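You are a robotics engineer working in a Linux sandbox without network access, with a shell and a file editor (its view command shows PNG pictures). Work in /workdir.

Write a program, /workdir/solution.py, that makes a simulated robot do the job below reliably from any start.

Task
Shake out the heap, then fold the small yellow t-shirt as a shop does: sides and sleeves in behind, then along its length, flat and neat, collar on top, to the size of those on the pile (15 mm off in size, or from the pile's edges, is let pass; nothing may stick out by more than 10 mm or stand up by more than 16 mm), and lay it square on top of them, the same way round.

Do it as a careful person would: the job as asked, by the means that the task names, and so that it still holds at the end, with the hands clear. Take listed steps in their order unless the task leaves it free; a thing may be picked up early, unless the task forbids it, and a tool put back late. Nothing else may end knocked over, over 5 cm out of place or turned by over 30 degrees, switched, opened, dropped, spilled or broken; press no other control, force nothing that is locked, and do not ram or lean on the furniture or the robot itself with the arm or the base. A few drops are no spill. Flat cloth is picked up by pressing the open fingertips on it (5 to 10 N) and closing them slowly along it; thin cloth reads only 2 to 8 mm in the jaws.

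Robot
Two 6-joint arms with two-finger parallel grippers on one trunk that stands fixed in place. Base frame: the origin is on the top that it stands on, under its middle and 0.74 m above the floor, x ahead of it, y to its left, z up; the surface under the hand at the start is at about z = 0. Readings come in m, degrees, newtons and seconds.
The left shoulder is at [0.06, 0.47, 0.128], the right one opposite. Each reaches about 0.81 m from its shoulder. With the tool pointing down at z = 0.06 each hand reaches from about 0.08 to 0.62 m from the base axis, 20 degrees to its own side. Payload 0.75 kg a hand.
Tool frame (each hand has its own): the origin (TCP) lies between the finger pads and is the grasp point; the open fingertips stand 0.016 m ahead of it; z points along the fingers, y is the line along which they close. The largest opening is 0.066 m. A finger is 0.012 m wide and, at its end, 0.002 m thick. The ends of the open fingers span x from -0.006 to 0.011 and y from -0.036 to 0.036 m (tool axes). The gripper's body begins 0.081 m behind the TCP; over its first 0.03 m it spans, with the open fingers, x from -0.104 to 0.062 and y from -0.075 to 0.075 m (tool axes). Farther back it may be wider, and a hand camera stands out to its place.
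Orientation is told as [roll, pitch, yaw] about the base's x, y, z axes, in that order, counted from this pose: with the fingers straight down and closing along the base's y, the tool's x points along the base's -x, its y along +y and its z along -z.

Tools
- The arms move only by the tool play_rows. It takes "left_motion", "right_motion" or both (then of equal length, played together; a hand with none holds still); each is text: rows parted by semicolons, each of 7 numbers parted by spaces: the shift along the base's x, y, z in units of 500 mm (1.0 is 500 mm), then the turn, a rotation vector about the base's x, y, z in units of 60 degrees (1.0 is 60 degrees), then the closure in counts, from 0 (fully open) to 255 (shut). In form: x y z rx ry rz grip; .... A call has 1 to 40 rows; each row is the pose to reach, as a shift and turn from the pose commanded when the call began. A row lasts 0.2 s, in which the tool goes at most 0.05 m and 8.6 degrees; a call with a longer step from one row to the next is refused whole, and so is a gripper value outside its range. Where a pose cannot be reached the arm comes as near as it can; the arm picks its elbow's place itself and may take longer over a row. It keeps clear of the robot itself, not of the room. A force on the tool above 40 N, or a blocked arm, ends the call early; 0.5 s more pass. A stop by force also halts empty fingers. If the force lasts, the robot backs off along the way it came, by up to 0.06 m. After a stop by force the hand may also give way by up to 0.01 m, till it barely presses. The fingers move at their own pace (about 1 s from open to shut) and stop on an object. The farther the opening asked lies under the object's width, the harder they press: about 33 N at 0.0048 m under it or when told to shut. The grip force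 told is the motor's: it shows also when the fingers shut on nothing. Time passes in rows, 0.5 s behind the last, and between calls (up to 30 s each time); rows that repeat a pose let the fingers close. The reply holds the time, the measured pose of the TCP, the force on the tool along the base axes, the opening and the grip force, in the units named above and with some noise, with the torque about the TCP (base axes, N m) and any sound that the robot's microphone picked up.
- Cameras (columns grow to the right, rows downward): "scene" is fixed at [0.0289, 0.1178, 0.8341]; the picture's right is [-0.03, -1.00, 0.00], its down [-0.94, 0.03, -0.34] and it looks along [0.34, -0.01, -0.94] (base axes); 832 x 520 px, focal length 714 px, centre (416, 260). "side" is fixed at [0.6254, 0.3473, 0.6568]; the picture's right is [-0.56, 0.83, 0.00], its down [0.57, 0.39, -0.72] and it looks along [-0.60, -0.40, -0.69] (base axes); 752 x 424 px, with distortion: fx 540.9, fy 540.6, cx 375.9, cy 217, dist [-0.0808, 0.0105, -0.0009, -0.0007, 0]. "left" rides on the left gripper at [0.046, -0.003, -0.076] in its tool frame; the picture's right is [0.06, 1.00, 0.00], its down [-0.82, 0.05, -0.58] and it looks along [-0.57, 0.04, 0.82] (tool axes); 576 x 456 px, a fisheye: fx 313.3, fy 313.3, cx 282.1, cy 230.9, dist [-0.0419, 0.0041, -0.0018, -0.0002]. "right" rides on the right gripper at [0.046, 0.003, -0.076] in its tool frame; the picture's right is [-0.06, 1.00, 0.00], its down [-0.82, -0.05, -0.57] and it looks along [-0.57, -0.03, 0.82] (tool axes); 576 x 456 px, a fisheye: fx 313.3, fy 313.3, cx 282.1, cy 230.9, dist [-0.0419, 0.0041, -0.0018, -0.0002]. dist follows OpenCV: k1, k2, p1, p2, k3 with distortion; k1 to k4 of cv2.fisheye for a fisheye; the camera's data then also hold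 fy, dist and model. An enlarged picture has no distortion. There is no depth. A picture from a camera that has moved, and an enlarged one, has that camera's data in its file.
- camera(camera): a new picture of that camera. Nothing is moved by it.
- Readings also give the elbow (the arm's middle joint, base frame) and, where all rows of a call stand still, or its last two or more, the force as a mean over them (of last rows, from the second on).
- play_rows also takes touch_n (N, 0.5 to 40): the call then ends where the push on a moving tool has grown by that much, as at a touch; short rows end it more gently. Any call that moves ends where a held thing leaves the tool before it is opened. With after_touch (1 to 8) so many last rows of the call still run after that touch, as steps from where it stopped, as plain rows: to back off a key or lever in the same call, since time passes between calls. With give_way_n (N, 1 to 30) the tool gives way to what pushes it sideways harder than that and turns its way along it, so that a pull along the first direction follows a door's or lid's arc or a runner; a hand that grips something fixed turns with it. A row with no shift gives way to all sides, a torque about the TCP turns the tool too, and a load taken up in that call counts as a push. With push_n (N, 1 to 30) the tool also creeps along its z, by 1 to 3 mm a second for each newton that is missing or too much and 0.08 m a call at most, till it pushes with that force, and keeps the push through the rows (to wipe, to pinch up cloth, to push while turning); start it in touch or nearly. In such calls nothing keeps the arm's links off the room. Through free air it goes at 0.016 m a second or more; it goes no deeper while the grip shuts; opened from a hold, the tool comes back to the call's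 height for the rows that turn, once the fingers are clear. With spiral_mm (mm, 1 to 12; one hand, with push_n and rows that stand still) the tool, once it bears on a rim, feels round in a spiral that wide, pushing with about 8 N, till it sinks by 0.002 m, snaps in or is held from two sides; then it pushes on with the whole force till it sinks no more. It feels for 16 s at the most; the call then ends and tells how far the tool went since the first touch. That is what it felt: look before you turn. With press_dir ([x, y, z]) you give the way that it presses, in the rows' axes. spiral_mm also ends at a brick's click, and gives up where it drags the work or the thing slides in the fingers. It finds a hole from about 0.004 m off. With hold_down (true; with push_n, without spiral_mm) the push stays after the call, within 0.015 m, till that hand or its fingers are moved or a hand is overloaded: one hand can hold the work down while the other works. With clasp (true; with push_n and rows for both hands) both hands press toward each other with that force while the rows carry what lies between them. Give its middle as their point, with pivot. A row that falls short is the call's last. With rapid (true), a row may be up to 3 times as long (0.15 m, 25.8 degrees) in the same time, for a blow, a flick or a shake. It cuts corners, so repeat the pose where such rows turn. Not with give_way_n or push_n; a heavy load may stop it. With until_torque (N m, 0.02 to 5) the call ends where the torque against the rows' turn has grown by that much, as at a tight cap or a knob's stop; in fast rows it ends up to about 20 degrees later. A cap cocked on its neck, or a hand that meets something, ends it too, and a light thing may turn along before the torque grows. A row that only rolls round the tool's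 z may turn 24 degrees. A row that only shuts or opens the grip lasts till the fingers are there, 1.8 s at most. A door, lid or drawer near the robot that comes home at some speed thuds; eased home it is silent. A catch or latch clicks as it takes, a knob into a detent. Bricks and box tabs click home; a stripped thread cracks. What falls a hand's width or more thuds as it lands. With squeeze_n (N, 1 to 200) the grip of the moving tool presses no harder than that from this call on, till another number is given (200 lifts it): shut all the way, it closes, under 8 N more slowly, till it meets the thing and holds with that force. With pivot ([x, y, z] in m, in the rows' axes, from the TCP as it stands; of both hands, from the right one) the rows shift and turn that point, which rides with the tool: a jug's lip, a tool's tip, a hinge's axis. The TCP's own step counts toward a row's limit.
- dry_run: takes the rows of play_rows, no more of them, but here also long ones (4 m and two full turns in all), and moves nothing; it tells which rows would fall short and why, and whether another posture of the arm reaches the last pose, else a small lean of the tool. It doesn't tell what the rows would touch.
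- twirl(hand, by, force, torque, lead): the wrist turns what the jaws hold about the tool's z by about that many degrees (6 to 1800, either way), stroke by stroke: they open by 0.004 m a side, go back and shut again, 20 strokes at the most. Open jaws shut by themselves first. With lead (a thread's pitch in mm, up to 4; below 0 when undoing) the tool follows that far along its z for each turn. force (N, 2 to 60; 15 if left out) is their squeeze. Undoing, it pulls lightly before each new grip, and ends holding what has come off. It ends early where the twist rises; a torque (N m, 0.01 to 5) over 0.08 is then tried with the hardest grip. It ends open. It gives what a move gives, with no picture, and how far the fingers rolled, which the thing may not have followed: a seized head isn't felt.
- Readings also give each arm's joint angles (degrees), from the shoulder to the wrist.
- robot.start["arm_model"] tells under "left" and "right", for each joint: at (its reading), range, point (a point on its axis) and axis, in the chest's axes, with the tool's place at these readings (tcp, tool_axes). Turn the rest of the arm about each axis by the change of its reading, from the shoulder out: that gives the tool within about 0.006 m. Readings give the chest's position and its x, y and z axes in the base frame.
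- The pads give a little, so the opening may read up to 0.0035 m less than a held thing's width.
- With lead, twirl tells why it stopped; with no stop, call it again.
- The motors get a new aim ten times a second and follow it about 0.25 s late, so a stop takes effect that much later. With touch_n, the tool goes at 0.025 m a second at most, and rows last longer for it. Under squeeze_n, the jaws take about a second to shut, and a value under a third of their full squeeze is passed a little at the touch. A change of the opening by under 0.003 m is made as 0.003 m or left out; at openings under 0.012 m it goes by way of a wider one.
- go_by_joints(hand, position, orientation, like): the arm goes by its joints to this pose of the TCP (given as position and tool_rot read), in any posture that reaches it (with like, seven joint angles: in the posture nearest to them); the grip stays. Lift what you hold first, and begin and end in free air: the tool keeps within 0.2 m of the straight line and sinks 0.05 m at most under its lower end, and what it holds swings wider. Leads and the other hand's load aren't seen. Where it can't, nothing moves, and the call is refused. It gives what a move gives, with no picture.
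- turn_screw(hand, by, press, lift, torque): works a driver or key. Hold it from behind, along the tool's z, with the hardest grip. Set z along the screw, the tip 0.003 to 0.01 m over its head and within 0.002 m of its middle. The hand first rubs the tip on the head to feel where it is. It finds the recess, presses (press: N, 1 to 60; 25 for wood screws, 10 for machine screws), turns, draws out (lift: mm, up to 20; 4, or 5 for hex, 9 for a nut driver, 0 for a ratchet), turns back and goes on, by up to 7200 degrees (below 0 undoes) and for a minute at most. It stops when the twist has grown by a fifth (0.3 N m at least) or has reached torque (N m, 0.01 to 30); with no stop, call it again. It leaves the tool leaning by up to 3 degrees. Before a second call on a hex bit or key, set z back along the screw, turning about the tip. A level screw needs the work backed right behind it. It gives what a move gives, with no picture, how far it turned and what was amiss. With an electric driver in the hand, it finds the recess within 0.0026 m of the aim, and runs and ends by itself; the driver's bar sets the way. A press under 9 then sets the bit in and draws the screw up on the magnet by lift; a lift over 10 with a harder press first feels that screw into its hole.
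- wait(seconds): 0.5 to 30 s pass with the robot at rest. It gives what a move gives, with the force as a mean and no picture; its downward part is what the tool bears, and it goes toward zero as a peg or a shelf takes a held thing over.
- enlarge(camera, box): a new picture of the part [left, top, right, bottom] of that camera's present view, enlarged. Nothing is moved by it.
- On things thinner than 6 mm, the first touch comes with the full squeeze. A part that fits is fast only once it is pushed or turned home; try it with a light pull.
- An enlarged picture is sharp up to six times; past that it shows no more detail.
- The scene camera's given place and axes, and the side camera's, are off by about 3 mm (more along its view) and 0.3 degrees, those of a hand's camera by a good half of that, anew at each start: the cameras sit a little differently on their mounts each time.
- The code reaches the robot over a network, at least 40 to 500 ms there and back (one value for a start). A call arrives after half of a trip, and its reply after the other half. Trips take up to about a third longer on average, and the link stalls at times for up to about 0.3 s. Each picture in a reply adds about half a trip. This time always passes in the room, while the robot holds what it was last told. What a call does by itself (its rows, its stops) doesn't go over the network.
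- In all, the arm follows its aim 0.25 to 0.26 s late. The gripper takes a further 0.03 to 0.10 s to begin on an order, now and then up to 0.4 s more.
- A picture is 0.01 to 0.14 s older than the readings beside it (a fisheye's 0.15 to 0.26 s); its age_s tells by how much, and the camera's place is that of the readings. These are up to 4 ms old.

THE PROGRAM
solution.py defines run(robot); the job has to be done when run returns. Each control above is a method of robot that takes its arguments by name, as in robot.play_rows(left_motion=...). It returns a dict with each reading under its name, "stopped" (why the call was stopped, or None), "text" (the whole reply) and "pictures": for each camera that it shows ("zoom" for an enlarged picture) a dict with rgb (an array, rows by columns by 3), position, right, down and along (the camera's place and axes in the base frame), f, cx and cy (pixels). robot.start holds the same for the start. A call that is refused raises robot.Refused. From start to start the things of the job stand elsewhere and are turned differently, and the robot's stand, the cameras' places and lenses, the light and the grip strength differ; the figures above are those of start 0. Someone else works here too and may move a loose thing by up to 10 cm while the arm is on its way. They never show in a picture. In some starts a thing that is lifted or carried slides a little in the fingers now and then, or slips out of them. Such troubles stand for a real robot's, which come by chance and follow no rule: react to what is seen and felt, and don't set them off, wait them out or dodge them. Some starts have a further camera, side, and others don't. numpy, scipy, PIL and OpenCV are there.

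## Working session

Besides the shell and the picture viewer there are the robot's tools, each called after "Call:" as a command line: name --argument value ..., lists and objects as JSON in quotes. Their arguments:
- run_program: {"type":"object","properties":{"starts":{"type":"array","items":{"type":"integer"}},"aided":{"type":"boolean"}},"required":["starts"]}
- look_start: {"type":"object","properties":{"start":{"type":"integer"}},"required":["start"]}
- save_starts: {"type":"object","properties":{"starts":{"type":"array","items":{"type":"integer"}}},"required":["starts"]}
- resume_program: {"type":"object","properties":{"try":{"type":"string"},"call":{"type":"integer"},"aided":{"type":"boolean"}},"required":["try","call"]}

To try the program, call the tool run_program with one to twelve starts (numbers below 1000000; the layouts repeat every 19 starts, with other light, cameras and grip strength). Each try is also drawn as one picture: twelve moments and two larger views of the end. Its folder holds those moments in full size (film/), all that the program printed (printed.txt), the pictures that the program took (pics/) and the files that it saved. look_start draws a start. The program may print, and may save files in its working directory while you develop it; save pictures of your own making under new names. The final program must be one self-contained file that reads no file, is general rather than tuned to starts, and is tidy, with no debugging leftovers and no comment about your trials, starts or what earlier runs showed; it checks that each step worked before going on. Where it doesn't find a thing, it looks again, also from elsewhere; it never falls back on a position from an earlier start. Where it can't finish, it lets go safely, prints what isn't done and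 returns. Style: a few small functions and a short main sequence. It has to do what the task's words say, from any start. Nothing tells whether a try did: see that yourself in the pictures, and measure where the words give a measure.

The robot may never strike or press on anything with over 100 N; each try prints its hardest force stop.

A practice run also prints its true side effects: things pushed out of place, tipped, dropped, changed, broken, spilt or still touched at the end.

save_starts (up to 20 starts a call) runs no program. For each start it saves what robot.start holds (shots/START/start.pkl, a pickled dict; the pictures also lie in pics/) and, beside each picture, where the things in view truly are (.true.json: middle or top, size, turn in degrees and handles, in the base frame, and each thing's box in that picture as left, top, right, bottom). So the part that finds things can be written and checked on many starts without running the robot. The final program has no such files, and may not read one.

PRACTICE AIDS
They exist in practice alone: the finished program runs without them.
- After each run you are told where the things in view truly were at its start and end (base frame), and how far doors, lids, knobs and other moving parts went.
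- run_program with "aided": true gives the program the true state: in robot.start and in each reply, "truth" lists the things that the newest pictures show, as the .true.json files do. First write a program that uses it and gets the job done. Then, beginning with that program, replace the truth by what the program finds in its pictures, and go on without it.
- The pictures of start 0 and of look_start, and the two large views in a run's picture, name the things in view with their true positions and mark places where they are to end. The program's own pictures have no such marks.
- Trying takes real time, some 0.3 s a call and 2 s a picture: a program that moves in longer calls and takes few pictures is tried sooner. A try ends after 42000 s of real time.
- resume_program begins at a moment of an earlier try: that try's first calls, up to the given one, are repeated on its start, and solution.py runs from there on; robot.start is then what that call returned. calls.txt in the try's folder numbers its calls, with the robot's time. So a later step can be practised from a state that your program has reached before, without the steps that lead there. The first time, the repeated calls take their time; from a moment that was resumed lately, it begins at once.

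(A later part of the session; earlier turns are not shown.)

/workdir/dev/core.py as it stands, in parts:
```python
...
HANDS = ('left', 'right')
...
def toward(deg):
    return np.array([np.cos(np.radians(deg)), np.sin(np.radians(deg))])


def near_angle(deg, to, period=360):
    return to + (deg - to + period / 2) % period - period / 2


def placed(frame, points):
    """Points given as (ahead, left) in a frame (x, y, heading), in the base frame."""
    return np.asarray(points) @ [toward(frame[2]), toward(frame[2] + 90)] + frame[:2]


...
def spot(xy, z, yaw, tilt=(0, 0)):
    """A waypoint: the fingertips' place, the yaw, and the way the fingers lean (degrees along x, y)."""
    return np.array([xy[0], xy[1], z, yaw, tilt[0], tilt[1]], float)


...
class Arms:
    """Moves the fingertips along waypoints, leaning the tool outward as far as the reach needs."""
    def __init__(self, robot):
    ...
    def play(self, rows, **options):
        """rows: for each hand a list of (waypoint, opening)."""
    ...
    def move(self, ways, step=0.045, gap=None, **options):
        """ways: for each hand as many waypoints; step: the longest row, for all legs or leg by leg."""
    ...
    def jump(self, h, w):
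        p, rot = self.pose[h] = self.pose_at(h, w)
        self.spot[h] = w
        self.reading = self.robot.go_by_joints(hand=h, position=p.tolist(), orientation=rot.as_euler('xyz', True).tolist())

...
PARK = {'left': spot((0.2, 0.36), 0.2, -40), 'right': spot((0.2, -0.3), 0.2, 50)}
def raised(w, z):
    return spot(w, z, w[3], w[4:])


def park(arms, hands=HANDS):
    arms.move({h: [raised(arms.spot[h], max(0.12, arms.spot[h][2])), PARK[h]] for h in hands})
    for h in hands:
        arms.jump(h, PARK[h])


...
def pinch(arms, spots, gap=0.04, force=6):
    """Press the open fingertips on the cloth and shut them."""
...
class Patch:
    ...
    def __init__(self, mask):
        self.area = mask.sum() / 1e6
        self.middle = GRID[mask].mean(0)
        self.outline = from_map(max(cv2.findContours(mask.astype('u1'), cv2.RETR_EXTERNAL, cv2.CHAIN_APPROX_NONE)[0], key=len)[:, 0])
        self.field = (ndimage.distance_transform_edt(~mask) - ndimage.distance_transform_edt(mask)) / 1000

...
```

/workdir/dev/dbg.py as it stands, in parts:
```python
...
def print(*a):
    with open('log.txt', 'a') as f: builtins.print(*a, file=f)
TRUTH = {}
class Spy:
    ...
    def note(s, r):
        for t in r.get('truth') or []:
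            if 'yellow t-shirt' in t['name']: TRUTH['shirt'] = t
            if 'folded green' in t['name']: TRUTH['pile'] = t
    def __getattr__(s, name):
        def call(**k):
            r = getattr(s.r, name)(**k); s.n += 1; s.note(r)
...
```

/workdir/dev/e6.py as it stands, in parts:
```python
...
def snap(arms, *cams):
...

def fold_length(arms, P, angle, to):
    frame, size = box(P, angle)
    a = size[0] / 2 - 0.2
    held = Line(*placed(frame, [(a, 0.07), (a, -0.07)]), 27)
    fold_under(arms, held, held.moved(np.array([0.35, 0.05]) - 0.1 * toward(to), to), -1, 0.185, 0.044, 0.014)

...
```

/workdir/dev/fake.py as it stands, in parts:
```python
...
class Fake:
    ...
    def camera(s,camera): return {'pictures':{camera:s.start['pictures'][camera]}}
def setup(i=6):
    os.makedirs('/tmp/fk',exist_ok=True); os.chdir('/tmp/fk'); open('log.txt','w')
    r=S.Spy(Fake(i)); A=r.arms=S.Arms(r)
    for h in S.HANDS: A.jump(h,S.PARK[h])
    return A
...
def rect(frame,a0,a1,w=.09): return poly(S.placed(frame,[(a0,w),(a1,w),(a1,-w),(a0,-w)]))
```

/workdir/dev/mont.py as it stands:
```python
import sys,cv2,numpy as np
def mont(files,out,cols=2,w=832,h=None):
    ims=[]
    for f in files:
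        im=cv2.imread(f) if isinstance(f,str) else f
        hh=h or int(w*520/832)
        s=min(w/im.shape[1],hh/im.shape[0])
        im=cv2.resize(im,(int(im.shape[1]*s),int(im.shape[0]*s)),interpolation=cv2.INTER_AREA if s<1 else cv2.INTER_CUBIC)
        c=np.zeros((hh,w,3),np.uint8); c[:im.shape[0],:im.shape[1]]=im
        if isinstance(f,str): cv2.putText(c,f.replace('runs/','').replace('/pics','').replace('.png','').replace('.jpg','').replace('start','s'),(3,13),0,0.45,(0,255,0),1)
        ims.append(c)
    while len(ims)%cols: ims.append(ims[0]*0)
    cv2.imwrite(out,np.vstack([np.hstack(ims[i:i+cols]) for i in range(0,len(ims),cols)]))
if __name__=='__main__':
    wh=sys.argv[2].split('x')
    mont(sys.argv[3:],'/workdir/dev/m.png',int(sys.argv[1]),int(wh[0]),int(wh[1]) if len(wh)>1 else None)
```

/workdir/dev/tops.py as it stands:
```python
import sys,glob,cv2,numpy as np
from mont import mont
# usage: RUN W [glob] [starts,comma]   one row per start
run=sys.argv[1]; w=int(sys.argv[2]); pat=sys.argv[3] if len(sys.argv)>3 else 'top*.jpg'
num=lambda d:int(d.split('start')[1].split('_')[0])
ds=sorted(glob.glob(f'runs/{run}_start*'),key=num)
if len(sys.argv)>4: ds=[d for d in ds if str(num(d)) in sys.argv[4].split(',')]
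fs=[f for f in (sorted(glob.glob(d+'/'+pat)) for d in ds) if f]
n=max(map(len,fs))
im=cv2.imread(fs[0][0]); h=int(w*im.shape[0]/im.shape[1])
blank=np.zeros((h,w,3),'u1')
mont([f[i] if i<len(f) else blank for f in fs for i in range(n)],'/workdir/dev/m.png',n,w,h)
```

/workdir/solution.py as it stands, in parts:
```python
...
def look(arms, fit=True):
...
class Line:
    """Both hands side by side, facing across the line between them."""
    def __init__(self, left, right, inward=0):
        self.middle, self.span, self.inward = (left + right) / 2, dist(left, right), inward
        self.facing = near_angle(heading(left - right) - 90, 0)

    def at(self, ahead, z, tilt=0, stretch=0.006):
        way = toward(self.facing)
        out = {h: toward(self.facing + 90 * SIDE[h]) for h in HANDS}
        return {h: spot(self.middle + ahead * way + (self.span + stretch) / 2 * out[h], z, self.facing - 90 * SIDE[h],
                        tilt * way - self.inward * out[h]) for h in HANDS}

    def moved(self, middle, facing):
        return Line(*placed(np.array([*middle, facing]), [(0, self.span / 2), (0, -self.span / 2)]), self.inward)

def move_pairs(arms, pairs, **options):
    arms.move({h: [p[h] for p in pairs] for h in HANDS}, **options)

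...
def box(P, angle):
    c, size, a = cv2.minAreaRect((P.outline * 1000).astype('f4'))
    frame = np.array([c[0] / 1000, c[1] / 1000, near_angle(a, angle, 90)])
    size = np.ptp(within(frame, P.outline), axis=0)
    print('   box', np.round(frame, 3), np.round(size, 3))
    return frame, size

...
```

```bash
cd /workdir && python3 - <<'E'
s=open('dev/dbg.py').read()
s=s.replace("            if 'folded green' in t['name']: TRUTH['pile'] = t\n","            if 'folded green' in t['name']: TRUTH['pile'] = t\n            if 'folded orange' in t['name']: TRUTH['under'] = t\n")
open('dev/dbg.py','w').write(s)
e=open('dev/e6.py').read()
e=e[:e.index('def fold_length')]
open('dev/f6.py','w').write(e)
E
cat > dev/e7.py <<'E'

def pile_truth(arms, tag):
    arms.robot.camera(camera='scene')
    arms.robot.camera(camera='left')
    print('   PILE', tag, [(TRUTH[k]['centre'], TRUTH[k]['yaw'] + 90, TRUTH[k]['tilt']) for k in ('pile', 'under') if k in TRUTH])
    t = TRUTH['pile']
    return np.array([*t['centre'][:2], near_angle(t['yaw'] + 90, 0, 180)])

def run(robot):
    robot = Spy(robot)
    arms = robot.arms = Arms(robot)
    h = 'left'
    arms.jump('right', PARK['right'])
    arms.jump(h, PARK[h])
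    pile = pile_truth(arms, 'start')
    V = START // 19
    try:
        if V < 2:
            w = spot(pile, 0.044, near_angle(pile[2] + 90, 0, 180))
            arms.move({h: [raised(w, 0.12), raised(w, 0.065), w]}, step=[0.048, 0.045, 0.01], gap=0.064)
            arms.play({h: [(w, 0.064)] * 3}, push_n=[2, 7][V])
            arms.move({h: [w + spot((-0.03, -0.11), 0, 15)]}, step=0.015, push_n=[2, 7][V])
        else:
            at = lambda u, z: spot(placed(pile, (0, u)), z, near_angle(pile[2] + 90, 0, 180), 5 * toward(pile[2] + 90))
            arms.move({h: [at(0.115, 0.12), at(0.115, 0.008)]}, step=[0.048, 0.02], gap=0.064)
            arms.move({h: [at(-0.01, 0.008)]}, step=0.015)
        snap(arms, 'left')
        arms.move({h: [raised(arms.spot[h], 0.15), PARK[h]]})
        arms.jump(h, PARK[h])
        pile = pile_truth(arms, 'pulled')
        at = lambda u, z: spot(placed(pile, (0, u)), z, near_angle(pile[2] + 90, -30, 180), 25 * toward(pile[2] + 90))
        arms.move({h: [at(-0.112, 0.12), at(-0.112, 0.008)]}, step=[0.048, 0.02], gap=0.064)
        arms.move({h: [at(0.005, 0.008)]}, step=0.015)
        arms.move({h: [at(-0.02, 0.02), at(-0.02, 0.15), PARK[h]]})
        pile = pile_truth(arms, 'back')
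    except Mishap as e:
        print('   MISHAP', e)
E
cat dev/core.py dev/dbg.py dev/f6.py dev/e7.py > solution.py
```

```text
(no output)
```

Call:
run_program --starts '[1,8,21,27,40,46]' --aided true

```text
start 1: the program ran to its end; ended at 30 s after 17 calls; force stops 0; side effects: none; picture: runs/012_start1/film.png
truly, at the start (base frame, m): small yellow t-shirt middle [0.339, 0.095, 0.025], its own corners (two of the hem, then the upper outer ends) [[0.325, 0.123, 0.001], [0.249, 0.149, 0.002], [0.296, 0.164, 0.005], [0.379, 0.049, 0.008]], the middle of its top edge [0.332, 0.203, 0.002], 25% lying open; lens fluid bottle middle [0.345, -0.217, 0.037], turned -90.0 degrees; white dropper nozzle middle [0.275, -0.217, 0.014], turned 90.0 degrees; blue dropper cap middle [0.21, -0.217, 0.01], turned 90.0 degrees; folded green t-shirt middle [0.355, 0.475, 0.03], turned -114.0 degrees; folded orange t-shirt middle [0.358, 0.477, 0.01], turned -116.0 degrees; green tray middle [0.515, -0.31, 0.011], turned -90.0 degrees; red cloth middle [0.301, -0.399, 0.017], its own corners [[0.217, -0.335, 0.01], [0.269, -0.381, 0.001], [0.283, -0.527, 0.001], [0.403, -0.385, 0.001]], 29% lying open
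truly, at the end (base frame, m): small yellow t-shirt middle [0.339, 0.095, 0.025], its own corners (two of the hem, then the upper outer ends) [[0.325, 0.123, 0.001], [0.249, 0.149, 0.002], [0.296, 0.164, 0.005], [0.379, 0.049, 0.008]], the middle of its top edge [0.332, 0.203, 0.002], 25% lying open; blue dropper cap middle [0.21, -0.217, 0.01], turned 90.0 degrees; white dropper nozzle middle [0.275, -0.217, 0.014], turned 90.0 degrees; red cloth middle [0.301, -0.399, 0.017], its own corners [[0.217, -0.335, 0.01], [0.269, -0.381, 0.001], [0.283, -0.527, 0.001], [0.403, -0.385, 0.001]], 29% lying open; lens fluid bottle middle [0.345, -0.217, 0.037], turned -90.0 degrees; folded green t-shirt middle [0.368, 0.483, 0.03], turned -111.0 degrees; folded orange t-shirt middle [0.369, 0.482, 0.01], turned -112.0 degrees; green tray middle [0.515, -0.31, 0.011], turned -90.0 degrees

start 8: the program ran to its end; ended at 28 s after 17 calls; force stops 0; side effects: none; picture: runs/012_start8/film.png
truly, at the start (base frame, m): small yellow t-shirt middle [0.33, 0.115, 0.025], its own corners (two of the hem, then the upper outer ends) [[0.347, 0.089, 0.001], [0.426, 0.074, 0.002], [0.382, 0.052, 0.005], [0.283, 0.154, 0.008]], the middle of its top edge [0.352, 0.009, 0.002], 25% lying open; lens fluid bottle middle [0.345, -0.217, 0.037], turned -90.0 degrees; white dropper nozzle middle [0.275, -0.217, 0.014], turned 90.0 degrees; blue dropper cap middle [0.21, -0.217, 0.01], turned 90.0 degrees; folded green t-shirt middle [0.417, 0.479, 0.03], turned -89.0 degrees; folded orange t-shirt middle [0.423, 0.485, 0.01], turned -92.0 degrees
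truly, at the end (base frame, m): small yellow t-shirt middle [0.33, 0.115, 0.025], its own corners (two of the hem, then the upper outer ends) [[0.347, 0.089, 0.001], [0.426, 0.074, 0.002], [0.382, 0.052, 0.005], [0.283, 0.154, 0.008]], the middle of its top edge [0.352, 0.009, 0.002], 25% lying open; blue dropper cap middle [0.21, -0.217, 0.01], turned 90.0 degrees; white dropper nozzle middle [0.275, -0.217, 0.014], turned 90.0 degrees; lens fluid bottle middle [0.345, -0.217, 0.037], turned -90.0 degrees; red cloth middle [0.301, -0.399, 0.017], its own corners [[0.217, -0.335, 0.01], [0.269, -0.381, 0.001], [0.283, -0.527, 0.001], [0.403, -0.385, 0.001]], 29% lying open; folded green t-shirt middle [0.385, 0.485, 0.03], turned -84.0 degrees; folded orange t-shirt middle [0.391, 0.492, 0.01], turned -85.0 degrees; green tray middle [0.515, -0.31, 0.011], turned -90.0 degrees

start 21: the program ran to its end; ended at 30 s after 17 calls; force stops 0; side effects: none; picture: runs/012_start21/film.png
truly, at the start (base frame, m): small yellow t-shirt middle [0.345, 0.106, 0.023], its own corners (two of the hem, then the upper outer ends) [[0.421, 0.055, 0.002], [0.414, 0.147, 0.014], [0.37, 0.206, 0.01], [0.296, 0.01, 0.001]], the middle of its top edge [0.294, 0.205, 0.013], 24% lying open; lens fluid bottle middle [0.345, -0.217, 0.037], turned -90.0 degrees; white dropper nozzle middle [0.275, -0.217, 0.014], turned 90.0 degrees; blue dropper cap middle [0.21, -0.217, 0.01], turned 90.0 degrees; folded green t-shirt middle [0.373, 0.451, 0.03], turned -103.0 degrees; folded orange t-shirt middle [0.377, 0.454, 0.01], turned -105.0 degrees; red cloth middle [0.301, -0.399, 0.017], its own corners [[0.217, -0.335, 0.01], [0.269, -0.381, 0.001], [0.283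, -0.527, 0.001], [0.403, -0.385, 0.001]], 29% lying open; green tray middle [0.515, -0.31, 0.011], turned -90.0 degrees
truly, at the end (base frame, m): small yellow t-shirt middle [0.345, 0.106, 0.023], its own corners (two of the hem, then the upper outer ends) [[0.421, 0.055, 0.002], [0.414, 0.147, 0.014], [0.369, 0.205, 0.009], [0.296, 0.01, 0.001]], the middle of its top edge [0.294, 0.205, 0.014], 24% lying open; blue dropper cap middle [0.21, -0.217, 0.01], turned 90.0 degrees; white dropper nozzle middle [0.275, -0.217, 0.014], turned 90.0 degrees; folded green t-shirt middle [0.337, 0.437, 0.03], turned -82.0 degrees; red cloth middle [0.301, -0.399, 0.017], its own corners [[0.217, -0.335, 0.01], [0.269, -0.381, 0.001], [0.283, -0.527, 0.001], [0.403, -0.385, 0.001]], 29% lying open; lens fluid bottle middle [0.345, -0.217, 0.037], turned -90.0 degrees; folded orange t-shirt middle [0.342, 0.444, 0.01], turned -83.0 degrees; green tray middle [0.515, -0.31, 0.011], turned -90.0 degrees; nylon glide ring middle [0.12, -0.645, 0.006], turned 90.0 degrees

start 27: the program ran to its end; ended at 24 s after 17 calls; force stops 0; side effects: none; picture: runs/012_start27/film.png
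truly, at the start (base frame, m): small yellow t-shirt middle [0.329, 0.115, 0.025], its own corners (two of the hem, then the upper outer ends) [[0.347, 0.089, 0.001], [0.426, 0.074, 0.002], [0.382, 0.052, 0.005], [0.283, 0.154, 0.008]], the middle of its top edge [0.352, 0.009, 0.002], 25% lying open; lens fluid bottle middle [0.345, -0.217, 0.037], turned -90.0 degrees; white dropper nozzle middle [0.275, -0.217, 0.014], turned 90.0 degrees; blue dropper cap middle [0.21, -0.217, 0.01], turned 90.0 degrees; folded green t-shirt middle [0.417, 0.48, 0.03], turned -89.0 degrees; folded orange t-shirt middle [0.423, 0.485, 0.01], turned -92.0 degrees; green tray middle [0.515, -0.31, 0.011], turned -90.0 degrees; red cloth middle [0.301, -0.399, 0.017], its own corners [[0.217, -0.335, 0.01], [0.269, -0.381, 0.001], [0.283, -0.527, 0.001], [0.404, -0.385, 0.001]], 29% lying open
truly, at the end (base frame, m): small yellow t-shirt middle [0.329, 0.115, 0.025], its own corners (two of the hem, then the upper outer ends) [[0.347, 0.089, 0.001], [0.426, 0.074, 0.002], [0.382, 0.052, 0.005], [0.283, 0.154, 0.008]], the middle of its top edge [0.352, 0.009, 0.002], 25% lying open; blue dropper cap middle [0.21, -0.217, 0.01], turned 90.0 degrees; white dropper nozzle middle [0.275, -0.217, 0.014], turned 90.0 degrees; lens fluid bottle middle [0.345, -0.217, 0.037], turned -90.0 degrees; red cloth middle [0.301, -0.399, 0.017], its own corners [[0.217, -0.335, 0.01], [0.269, -0.381, 0.001], [0.283, -0.527, 0.001], [0.404, -0.385, 0.001]], 29% lying open; folded green t-shirt middle [0.372, 0.476, 0.03], turned -77.0 degrees; folded orange t-shirt middle [0.376, 0.484, 0.01], turned -78.0 degrees; green tray middle [0.515, -0.31, 0.011], turned -90.0 degrees

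start 40: the program ran to its end; ended at 28 s after 16 calls; force stops 0; side effects: none; picture: runs/012_start40/film.png
truly, at the start (base frame, m): small yellow t-shirt middle [0.345, 0.106, 0.023], its own corners (two of the hem, then the upper outer ends) [[0.421, 0.055, 0.002], [0.414, 0.147, 0.014], [0.369, 0.206, 0.01], [0.296, 0.01, 0.001]], the middle of its top edge [0.294, 0.205, 0.013], 24% lying open; lens fluid bottle middle [0.345, -0.217, 0.037], turned -90.0 degrees; white dropper nozzle middle [0.275, -0.217, 0.014], turned 90.0 degrees; blue dropper cap middle [0.21, -0.217, 0.01], turned 90.0 degrees; green tray middle [0.515, -0.31, 0.011], turned -90.0 degrees; folded green t-shirt middle [0.372, 0.451, 0.03], turned -103.0 degrees; red cloth middle [0.301, -0.399, 0.017], its own corners [[0.217, -0.335, 0.01], [0.269, -0.381, 0.001], [0.283, -0.527, 0.001], [0.404, -0.385, 0.001]], 29% lying open; folded orange t-shirt middle [0.377, 0.454, 0.01], turned -105.0 degrees
truly, at the end (base frame, m): small yellow t-shirt middle [0.345, 0.106, 0.023], its own corners (two of the hem, then the upper outer ends) [[0.421, 0.055, 0.002], [0.414, 0.147, 0.015], [0.366, 0.205, 0.004], [0.296, 0.01, 0.001]], the middle of its top edge [0.294, 0.205, 0.014], 24% lying open; blue dropper cap middle [0.21, -0.217, 0.01], turned 90.0 degrees; white dropper nozzle middle [0.275, -0.217, 0.014], turned 90.0 degrees; red cloth middle [0.301, -0.399, 0.017], its own corners [[0.217, -0.335, 0.01], [0.269, -0.381, 0.001], [0.283, -0.527, 0.001], [0.404, -0.385, 0.001]], 29% lying open; lens fluid bottle middle [0.345, -0.217, 0.037], turned -90.0 degrees; folded green t-shirt middle [0.357, 0.425, 0.03], turned -92.0 degrees; folded orange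 t-shirt middle [0.363, 0.427, 0.01], turned -93.0 degrees; green tray middle [0.515, -0.31, 0.011], turned -90.0 degrees; nylon glide ring middle [0.12, -0.645, 0.006], turned 90.0 degrees

start 46: the program ran to its end; ended at 24 s after 16 calls; force stops 0; side effects: none; picture: runs/012_start46/film.png
truly, at the start (base frame, m): small yellow t-shirt middle [0.33, 0.115, 0.025], its own corners (two of the hem, then the upper outer ends) [[0.347, 0.089, 0.001], [0.426, 0.074, 0.002], [0.382, 0.052, 0.005], [0.283, 0.154, 0.008]], the middle of its top edge [0.352, 0.009, 0.002], 25% lying open; lens fluid bottle middle [0.345, -0.217, 0.037], turned -90.0 degrees; white dropper nozzle middle [0.275, -0.217, 0.014], turned 90.0 degrees; blue dropper cap middle [0.21, -0.217, 0.01], turned 90.0 degrees; folded green t-shirt middle [0.417, 0.479, 0.03], turned -89.0 degrees; folded orange t-shirt middle [0.423, 0.485, 0.01], turned -92.0 degrees
truly, at the end (base frame, m): small yellow t-shirt middle [0.33, 0.115, 0.025], its own corners (two of the hem, then the upper outer ends) [[0.347, 0.089, 0.001], [0.426, 0.074, 0.002], [0.382, 0.052, 0.005], [0.283, 0.154, 0.008]], the middle of its top edge [0.352, 0.009, 0.002], 25% lying open; blue dropper cap middle [0.21, -0.217, 0.01], turned 90.0 degrees; white dropper nozzle middle [0.275, -0.217, 0.014], turned 90.0 degrees; lens fluid bottle middle [0.345, -0.217, 0.037], turned -90.0 degrees; red cloth middle [0.301, -0.399, 0.017], its own corners [[0.217, -0.335, 0.01], [0.269, -0.381, 0.001], [0.283, -0.527, 0.001], [0.403, -0.385, 0.001]], 29% lying open; folded green t-shirt middle [0.42, 0.46, 0.03], turned -92.0 degrees; folded orange t-shirt middle [0.429, 0.465, 0.01], turned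 -92.0 degrees; green tray middle [0.515, -0.31, 0.011], turned -90.0 degrees
```

```bash
cd /workdir; for d in runs/012_*; do echo $d; grep -E "PILE|MISHAP" $d/log.txt; done; cut -c1-150 runs/012_start27/log.txt runs/012_start46/log.txt
```

```text
runs/012_start1
   PILE start [([0.355, 0.475, 0.03], -24.0, 0), ([0.358, 0.477, 0.01], -26.0, 0)]
   PILE pulled [([0.333, 0.386, 0.03], -22.0, 0), ([0.336, 0.39, 0.01], -24.0, 0)]
   PILE back [([0.368, 0.483, 0.03], -21.0, 0), ([0.369, 0.482, 0.01], -22.0, 0)]
runs/012_start21
   PILE start [([0.373, 0.451, 0.03], -13.0, 0), ([0.377, 0.454, 0.01], -15.0, 0)]
   PILE pulled [([0.34, 0.346, 0.03], 2.0, 0), ([0.347, 0.352, 0.01], -1.0, 0)]
   PILE back [([0.337, 0.437, 0.03], 8.0, 0), ([0.342, 0.444, 0.01], 7.0, 0)]
runs/012_start27
   PILE start [([0.417, 0.48, 0.03], 1.0, 0), ([0.423, 0.485, 0.01], -2.0, 0)]
   PILE pulled [([0.388, 0.381, 0.03], 11.0, 0), ([0.393, 0.391, 0.01], 8.0, 0)]
   PILE back [([0.372, 0.476, 0.03], 13.0, 0), ([0.376, 0.484, 0.01], 12.0, 0)]
runs/012_start40
   PILE start [([0.372, 0.451, 0.03], -13.0, 0), ([0.377, 0.454, 0.01], -15.0, 0)]
   PILE pulled [([0.346, 0.338, 0.03], -8.0, 0), ([0.352, 0.343, 0.01], -10.0, 0)]
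   PILE back [([0.357, 0.425, 0.03], -2.0, 0), ([0.363, 0.427, 0.01], -3.0, 0)]
runs/012_start46
   PILE start [([0.417, 0.479, 0.03], 1.0, 0), ([0.423, 0.485, 0.01], -2.0, 0)]
   PILE pulled [([0.413, 0.365, 0.03], -3.0, 0), ([0.422, 0.375, 0.01], -3.0, 0)]
   PILE back [([0.42, 0.46, 0.03], -2.0, 0), ([0.429, 0.465, 0.01], -2.0, 0)]
runs/012_start8
   PILE start [([0.417, 0.479, 0.03], 1.0, 0), ([0.423, 0.485, 0.01], -2.0, 0)]
   PILE pulled [([0.39, 0.388, 0.03], 4.0, 0), ([0.396, 0.396, 0.01], 2.0, 0)]
   PILE back [([0.385, 0.485, 0.03], 6.0, 0), ([0.391, 0.492, 0.01], 5.0, 0)]
#1 2.3s/2 _run_code/<module>/jump | r [200,-300,200] e[0,1,-3] F[4,4,4] w66.0
#2 4.0s/3 _run_code/<module>/jump | l [200,360,200] e[0,-1,-2] F[3,-3,3] w66.0
   PILE start [([0.417, 0.48, 0.03], 1.0, 0), ([0.423, 0.485, 0.01], -2.0, 0)]
#5 7.6s/6 <module> | l [417,480,44] e[0,0,-1] F[2,-1,3] w66.0
#6 8.8s/8 _run_code/<module> | l [417,480,44] e[1,0,-7] F[1,1,5] w65.8
#7 11.2s/12 <module> | l [387,370,44] e[4,8,-10] F[5,3,9] w65.7
#9 13.7s/16 <module> | l [200,360,200] e[3,-2,-12] F[3,-2,2] w66.0
#10 14.6s/17 _run_code/<module>/jump | l [200,360,200] e[-1,1,-7] F[1,0,-4] w66.0
   PILE pulled [([0.388, 0.381, 0.03], 11.0, 0), ([0.393, 0.391, 0.01], 8.0, 0)]
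#13 18.1s/20 <module> | l [409,271,8] e[-3,0,-2] F[1,-1,2] w66.0
#14 20.4s/23 <module> | l [387,386,8] e[-4,-3,-9] F[7,-4,-4] w66.0
#15 23.1s/26 <module> | l [200,360,200] e[3,0,-1] F[3,-2,2] w66.0
   PILE back [([0.372, 0.476, 0.03], 13.0, 0), ([0.376, 0.484, 0.01], 12.0, 0)]
#1 2.6s/2 _run_code/<module>/jump | r [200,-300,200] e[0,1,-2] F[3,4,4] w65.9
#2 4.2s/3 _run_code/<module>/jump | l [200,360,200] e[1,0,-1] F[3,-2,3] w65.9
   PILE start [([0.417, 0.479, 0.03], 1.0, 0), ([0.423, 0.485, 0.01], -2.0, 0)]
#5 8.0s/7 <module> | l [415,594,8] e[1,-1,-1] F[0,0,2] w65.9
#6 10.4s/11 <module> | l [417,469,8] e[-2,1,-6] F[2,0,0] w65.9
#8 13.6s/15 <module> | l [200,360,200] e[4,-1,-2] F[4,-3,2] w65.9
#9 14.4s/15 _run_code/<module>/jump | l [200,360,200] e[2,-1,-2] F[4,-3,2] w65.9
   PILE pulled [([0.413, 0.365, 0.03], -3.0, 0), ([0.422, 0.375, 0.01], -3.0, 0)]
#12 18.4s/19 <module> | l [407,253,8] e[-1,0,-1] F[1,-1,4] w65.9
#13 20.7s/30 <module> | l [413,370,8] e[-4,-1,-10] F[7,-4,-2] w65.9
#14 23.8s/33 <module> | l [200,360,200] e[2,0,-4] F[4,-2,3] w65.9
   PILE back [([0.42, 0.46, 0.03], -2.0, 0), ([0.429, 0.465, 0.01], -2.0, 0)]
```

```bash
cd /workdir
python3 - <<'E'
s=open('dev/f6.py').read()
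s=s.replace("def __init__(self, left, right, inward=0):","def __init__(self, left, right, inward=(0, 0)):")
s=s.replace("self.inward * out[h]","self.inward[HANDS.index(h)] * out[h]")
open('dev/f6.py','w').write(s)
E
cat > dev/e8.py <<'E'

U = 0.05

def pile_truth(arms, tag):
    arms.robot.camera(camera='scene')
    print('   PILE', tag, [(TRUTH[k]['centre'], TRUTH[k]['yaw'] + 90, TRUTH[k]['tilt']) for k in ('pile', 'under') if k in TRUTH])
    t = TRUTH['pile']
    return np.array([*t['centre'][:2], near_angle(t['yaw'] + 90, 0, 180)])

def drag_pile(arms, pile, goal):
    h = 'left'
    w = spot(pile, 0.044, -40)
    arms.move({h: [raised(w, 0.12), raised(w, 0.065), w]}, step=[0.048, 0.045, 0.01], gap=0.064)
    arms.play({h: [(w, 0.064)] * 4}, push_n=7)
    arms.move({h: [spot(goal, 0.044, -40 + goal[2] - pile[2])] * 2}, step=0.02, push_n=7)
    arms.move({h: [raised(arms.spot[h], 0.15), spot((0.3, 0.45), 0.2, -40)]})
    arms.jump(h, arms.spot[h])

def fold_onto(arms, P, angle, pile):
    frame, size = box(P, angle)
    a = size[0] / 2 - 0.198
    held = Line(*placed(frame, [(a, U), (a, -U)]), (25, 45))
    end = held.moved(pile[:2], pile[2])
    pinch(arms, held.at(0, 0, stretch=0), gap=0.04)
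    move_pairs(arms, [held.at(0, 0.1), held.at(0, 0.275), end.at(0.105, 0.275)], step=0.04)
    snap(arms, 'side')
    move_pairs(arms, [end.at(0.10, 0.22), end.at(0.05, 0.195), end.at(-0.02, 0.14, 5)], step=0.025)
    snap(arms, 'side')
    move_pairs(arms, [end.at(-0.065, 0.085, 10), end.at(-0.088, 0.056, 15)], step=0.02)
    snap(arms, 'side')
    arms.play({h: [(arms.spot[h], 0.022)] for h in HANDS})
    move_pairs(arms, [end.at(-0.125, 0.066, 15)], step=0.015)
    PARK['left'] = spot((0.3, 0.45), 0.2, -40)
    park(arms)
    P = look(arms, False)
    box(P, pile[2])
    snap(arms, 'side')
    pile_truth(arms, 'end')
    print('   END', TRUTH['shirt'])

def run(robot):
    robot = Spy(robot)
    arms = robot.arms = Arms(robot)
    for h in HANDS:
        arms.jump(h, PARK[h])
    try:
        drag_pile(arms, pile_truth(arms, 'start'), np.array([0.205, 0.255, 0]))
        pile = pile_truth(arms, 'near')
        fold_onto(arms, look(arms, False), 42, pile)
    except Mishap as e:
        print('   MISHAP', e)
E
cat dev/core.py dev/dbg.py dev/f6.py dev/e8.py > solution.py; cd dev; python3 - <<'E'
from fake import *
A=setup(2)
S.TRUTH['pile']={'centre':[.373,.451],'yaw':-103,'tilt':0}; S.TRUTH['shirt']={'centre':[.3,.1],'own_corners':[[0,0,0]]*4,'neck':[0,0,0],'lies_open':0,'top_z':0}
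S.drag_pile(A,np.array([.373,.451,-13]),np.array([.205,.255,0]))
S.fold_onto(A,rect(np.array([.33,.073,42]),-.196,.196),42,np.array([.215,.27,0]))
print(open('log.txt').read())
E
```

```text
#1 0.0s/0 <module>/setup/jump | l [200,360,200] e[0,0,0] F[0,1,0] w65.9 
#2 0.0s/0 <module>/setup/jump | r [200,-300,200] e[0,0,0] F[-1,-2,0] w65.9 
#3 2.7s/0 <module>/drag_pile | l [373,451,44] e[0,0,0] F[0,1,0] w63.9 
#4 4.2s/0 <module>/drag_pile | l [373,451,44] e[0,0,0] F[0,1,0] w63.9 
#5 7.7s/0 <module>/drag_pile | l [205,255,44] e[0,0,0] F[0,1,0] w63.9 
#6 10.0s/0 <module>/drag_pile | l [300,450,200] e[0,0,0] F[0,1,0] w63.9 
#7 10.0s/0 <module>/drag_pile/jump | l [300,450,200] e[0,0,0] F[0,1,0] w63.9 
   box [ 0.33   0.073 42.109] [0.394 0.181]
#8 14.1s/0 fold_onto/pinch | l [296,110,3] e[0,0,0] F[0,1,0] w40.1 | r [363,36,3] e[0,0,0] F[-1,-2,0] w40.1 
#9 15.4s/0 <module>/fold_onto/pinch | l [296,110,3] e[0,0,0] F[0,1,0] w3.0 | r [363,36,3] e[0,0,0] F[-1,-2,0] w3.0 
#10 19.1s/0 fold_onto/move_pairs | l [320,323,275] e[0,0,0] F[0,1,0] w3.0 | r [320,217,275] e[0,0,0] F[-1,-2,0] w3.0 
#13 21.8s/0 fold_onto/move_pairs | l [195,323,140] e[0,0,0] F[0,1,0] w3.0 | r [195,217,140] e[0,0,0] F[-1,-2,0] w3.0 
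#15 23.7s/0 fold_onto/move_pairs | l [127,323,56] e[0,0,0] F[0,1,0] w3.0 | r [127,217,56] e[0,0,0] F[-1,-2,0] w3.0 
#17 24.6s/0 <module>/fold_onto | l [127,323,56] e[0,0,0] F[0,1,0] w22.0 | r [127,217,56] e[0,0,0] F[-1,-2,0] w22.0 
#18 25.9s/0 fold_onto/move_pairs | l [90,323,66] e[0,0,0] F[0,1,0] w22.0 | r [90,217,66] e[0,0,0] F[-1,-2,0] w22.0 
#19 29.4s/0 fold_onto/park | l [300,450,200] e[0,0,0] F[0,1,0] w22.0 | r [200,-300,200] e[0,0,0] F[-1,-2,0] w22.0 
#20 29.4s/0 <module>/fold_onto/park/jump | l [300,450,200] e[0,0,0] F[0,1,0] w22.0 
#21 29.4s/0 <module>/fold_onto/park/jump | r [200,-300,200] e[0,0,0] F[-1,-2,0] w22.0 
   truth [[0, 0, 0], [0, 0, 0], [0, 0, 0], [0, 0, 0]] neck [0, 0, 0] open 0 top 0
   top00 (call 22) 
   box [ 0.337  0.116 36.793] [0.204 0.218]
   PILE end [([0.373, 0.451], -13, 0)]
   END {'centre': [0.3, 0.1], 'own_corners': [[0, 0, 0], [0, 0, 0], [0, 0, 0], [0, 0, 0]], 'neck': [0, 0, 0], 'lies_open': 0, 'top_z': 0}
```

```bash
cd /workdir
PYTHONPATH=dev python3 dev/tops.py 008 150 'top0[0-8].jpg' 0,1,2,3,4,5 && cp dev/m.png dev/m1.png && PYTHONPATH=dev python3 dev/tops.py 008 150 'top0[0-8].jpg' 6,7,8,11,13,16 && python3 -c "
import cv2,numpy as np
a,b=cv2.imread('dev/m1.png'),cv2.imread('dev/m.png');print(a.shape,b.shape)
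cv2.imwrite('dev/m.png',np.hstack([a[:,:900],b[:,:900]]))"
```

```text
Traceback (most recent call last):
  File "/workdir/dev/tops.py", line 1, in <module>
    import sys,glob,cv2,numpy as np
ModuleNotFoundError: No module named 'cv2'
```

View /workdir/dev/m.png

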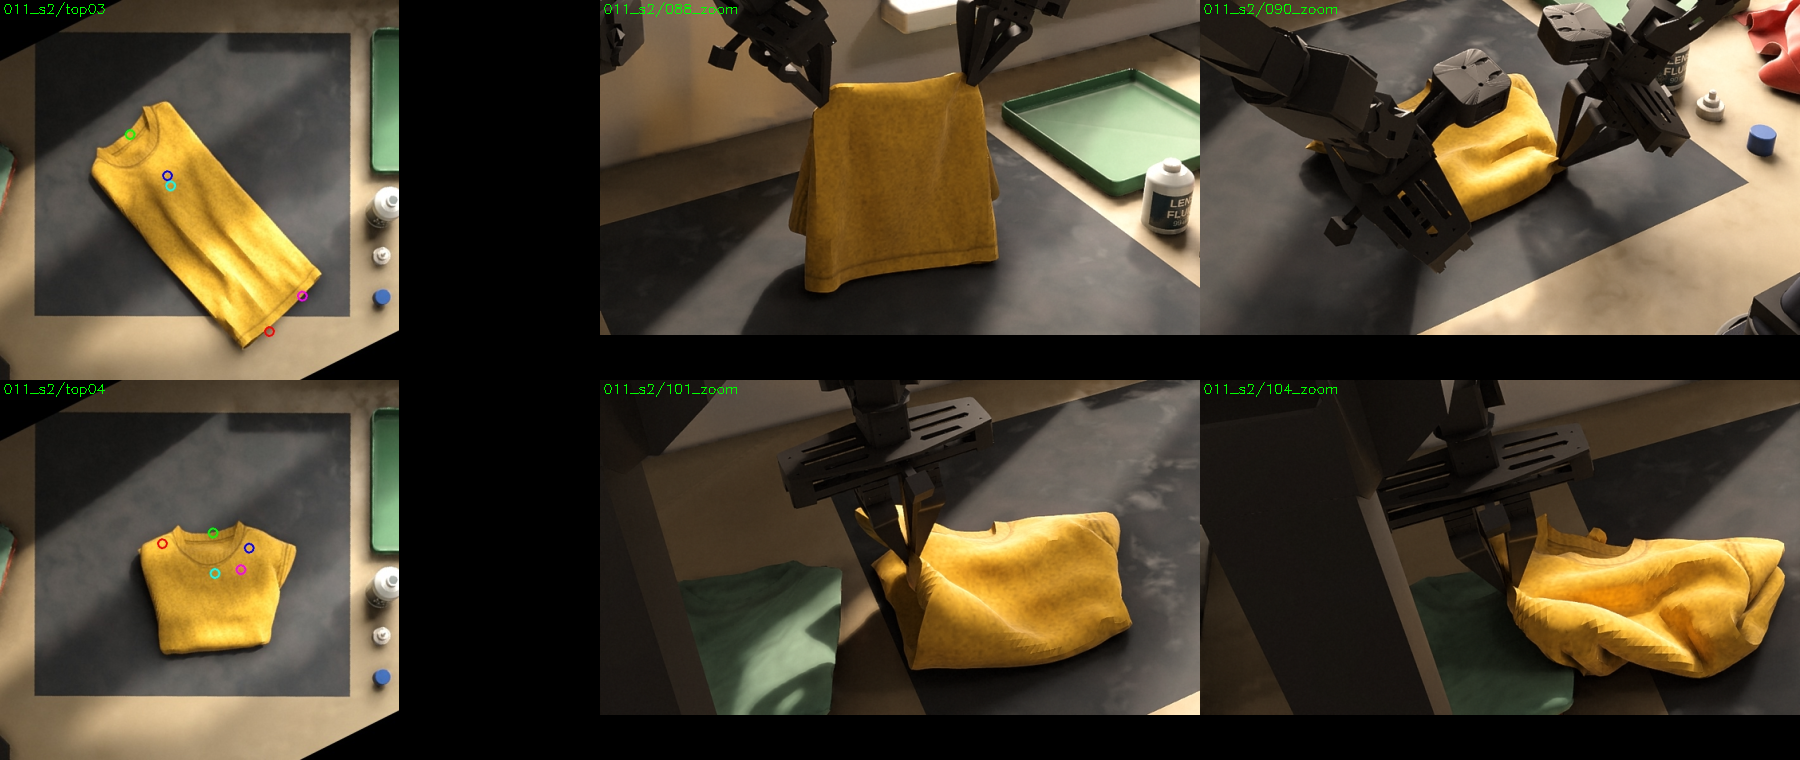

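```bash
cd /workdir && python3 dev/tops.py 008 160 'top0[0-5].jpg' 0,1,2,3,4,5 && cp dev/m.png dev/m1.png && python3 dev/tops.py 008 160 'top0[0-5].jpg' 6,7,8,11,13,16 && python3 -c "
import cv2,numpy as np
a,b=cv2.imread('dev/m1.png'),cv2.imread('dev/m.png');print(a.shape,b.shape)
cv2.imwrite('dev/m.png',np.hstack([a,b]))"
```

```text
(912, 960, 3) (912, 960, 3)
```

View /workdir/dev/m.png

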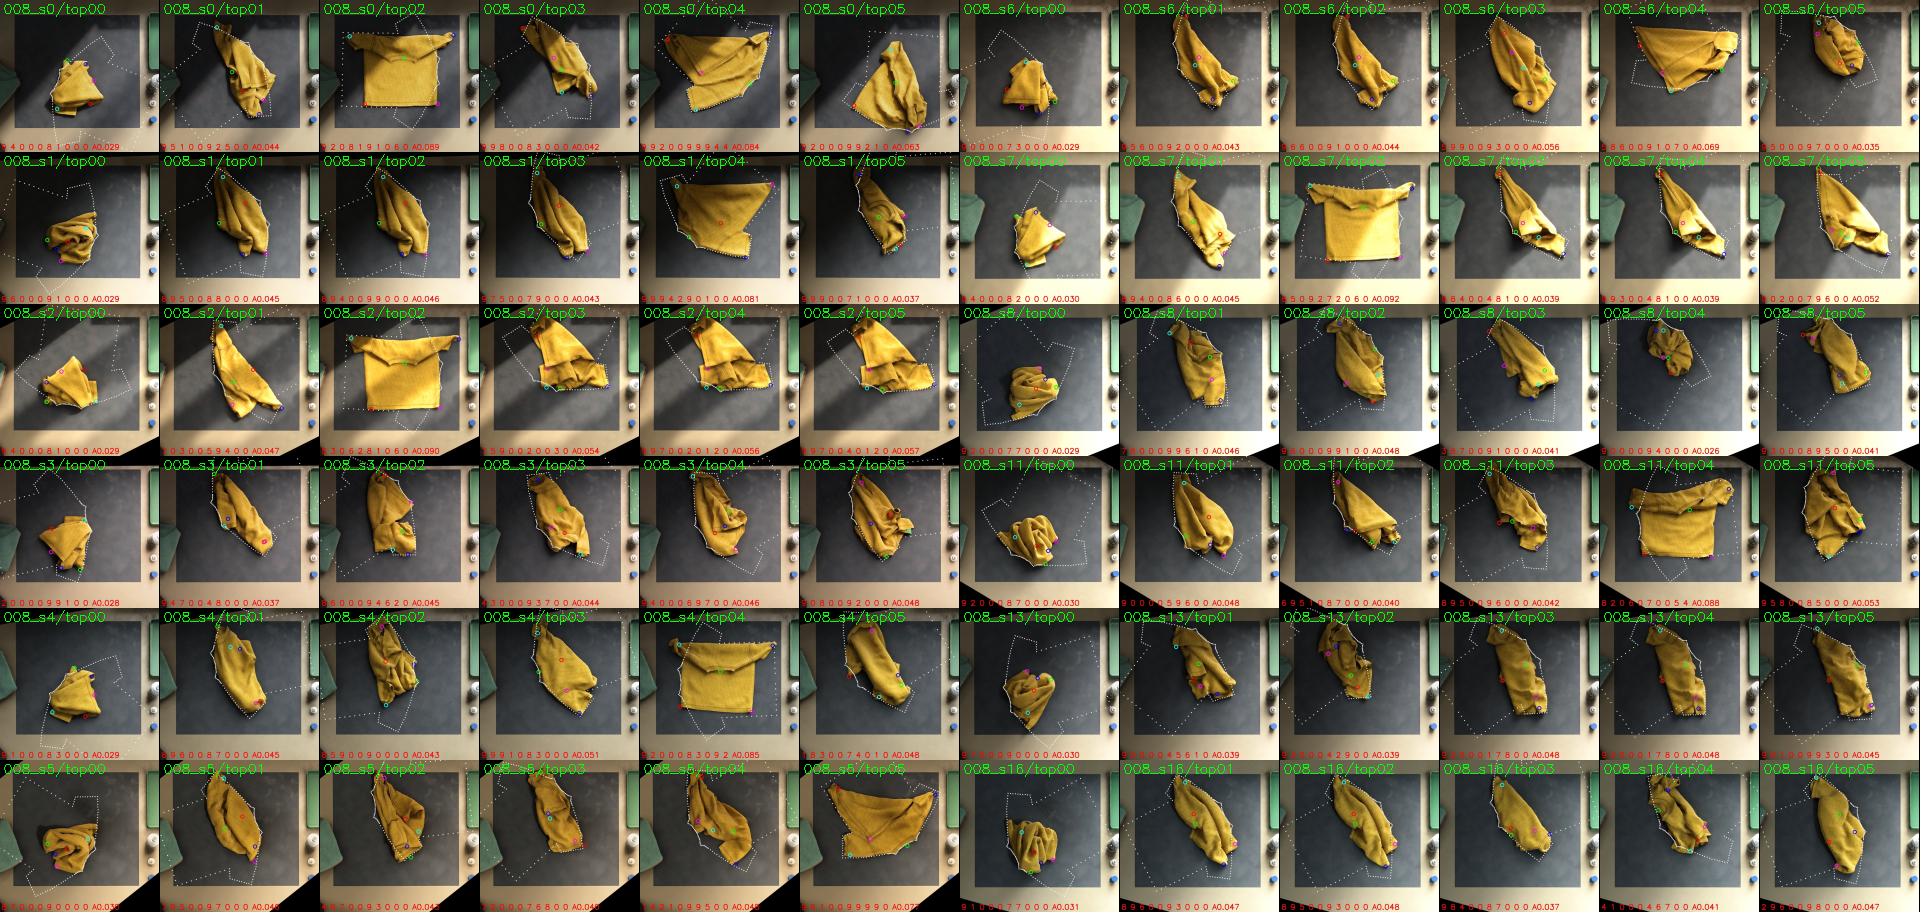

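```bash
cd /workdir && grep -h truth runs/009_start0/log.txt runs/010_start2/log.txt | sed 's/.*neck/neck/'; ls runs/008*/pics/*zoom.png | wc -l; python3 dev/mont.py 5 380x362 runs/009_start0/top0[0-4].jpg runs/011_start2/top0[0-4].jpg
```

```text
neck [0.45, 0.057, 0.006] open 0.71 top 0.033
neck [0.536, 0.089, 0.002] open 0.96 top 0.035
neck [0.36, 0.234, 0.002] open 0.8 top 0.024
neck [0.357, 0.235, 0.021] open 0.52 top 0.032
neck [0.446, 0.055, 0.009] open 0.73 top 0.025
neck [0.492, 0.094, 0.002] open 0.85 top 0.032
neck [0.348, 0.245, 0.002] open 0.7 top 0.03
neck [0.365, 0.247, 0.002] open 0.57 top 0.035
5
```

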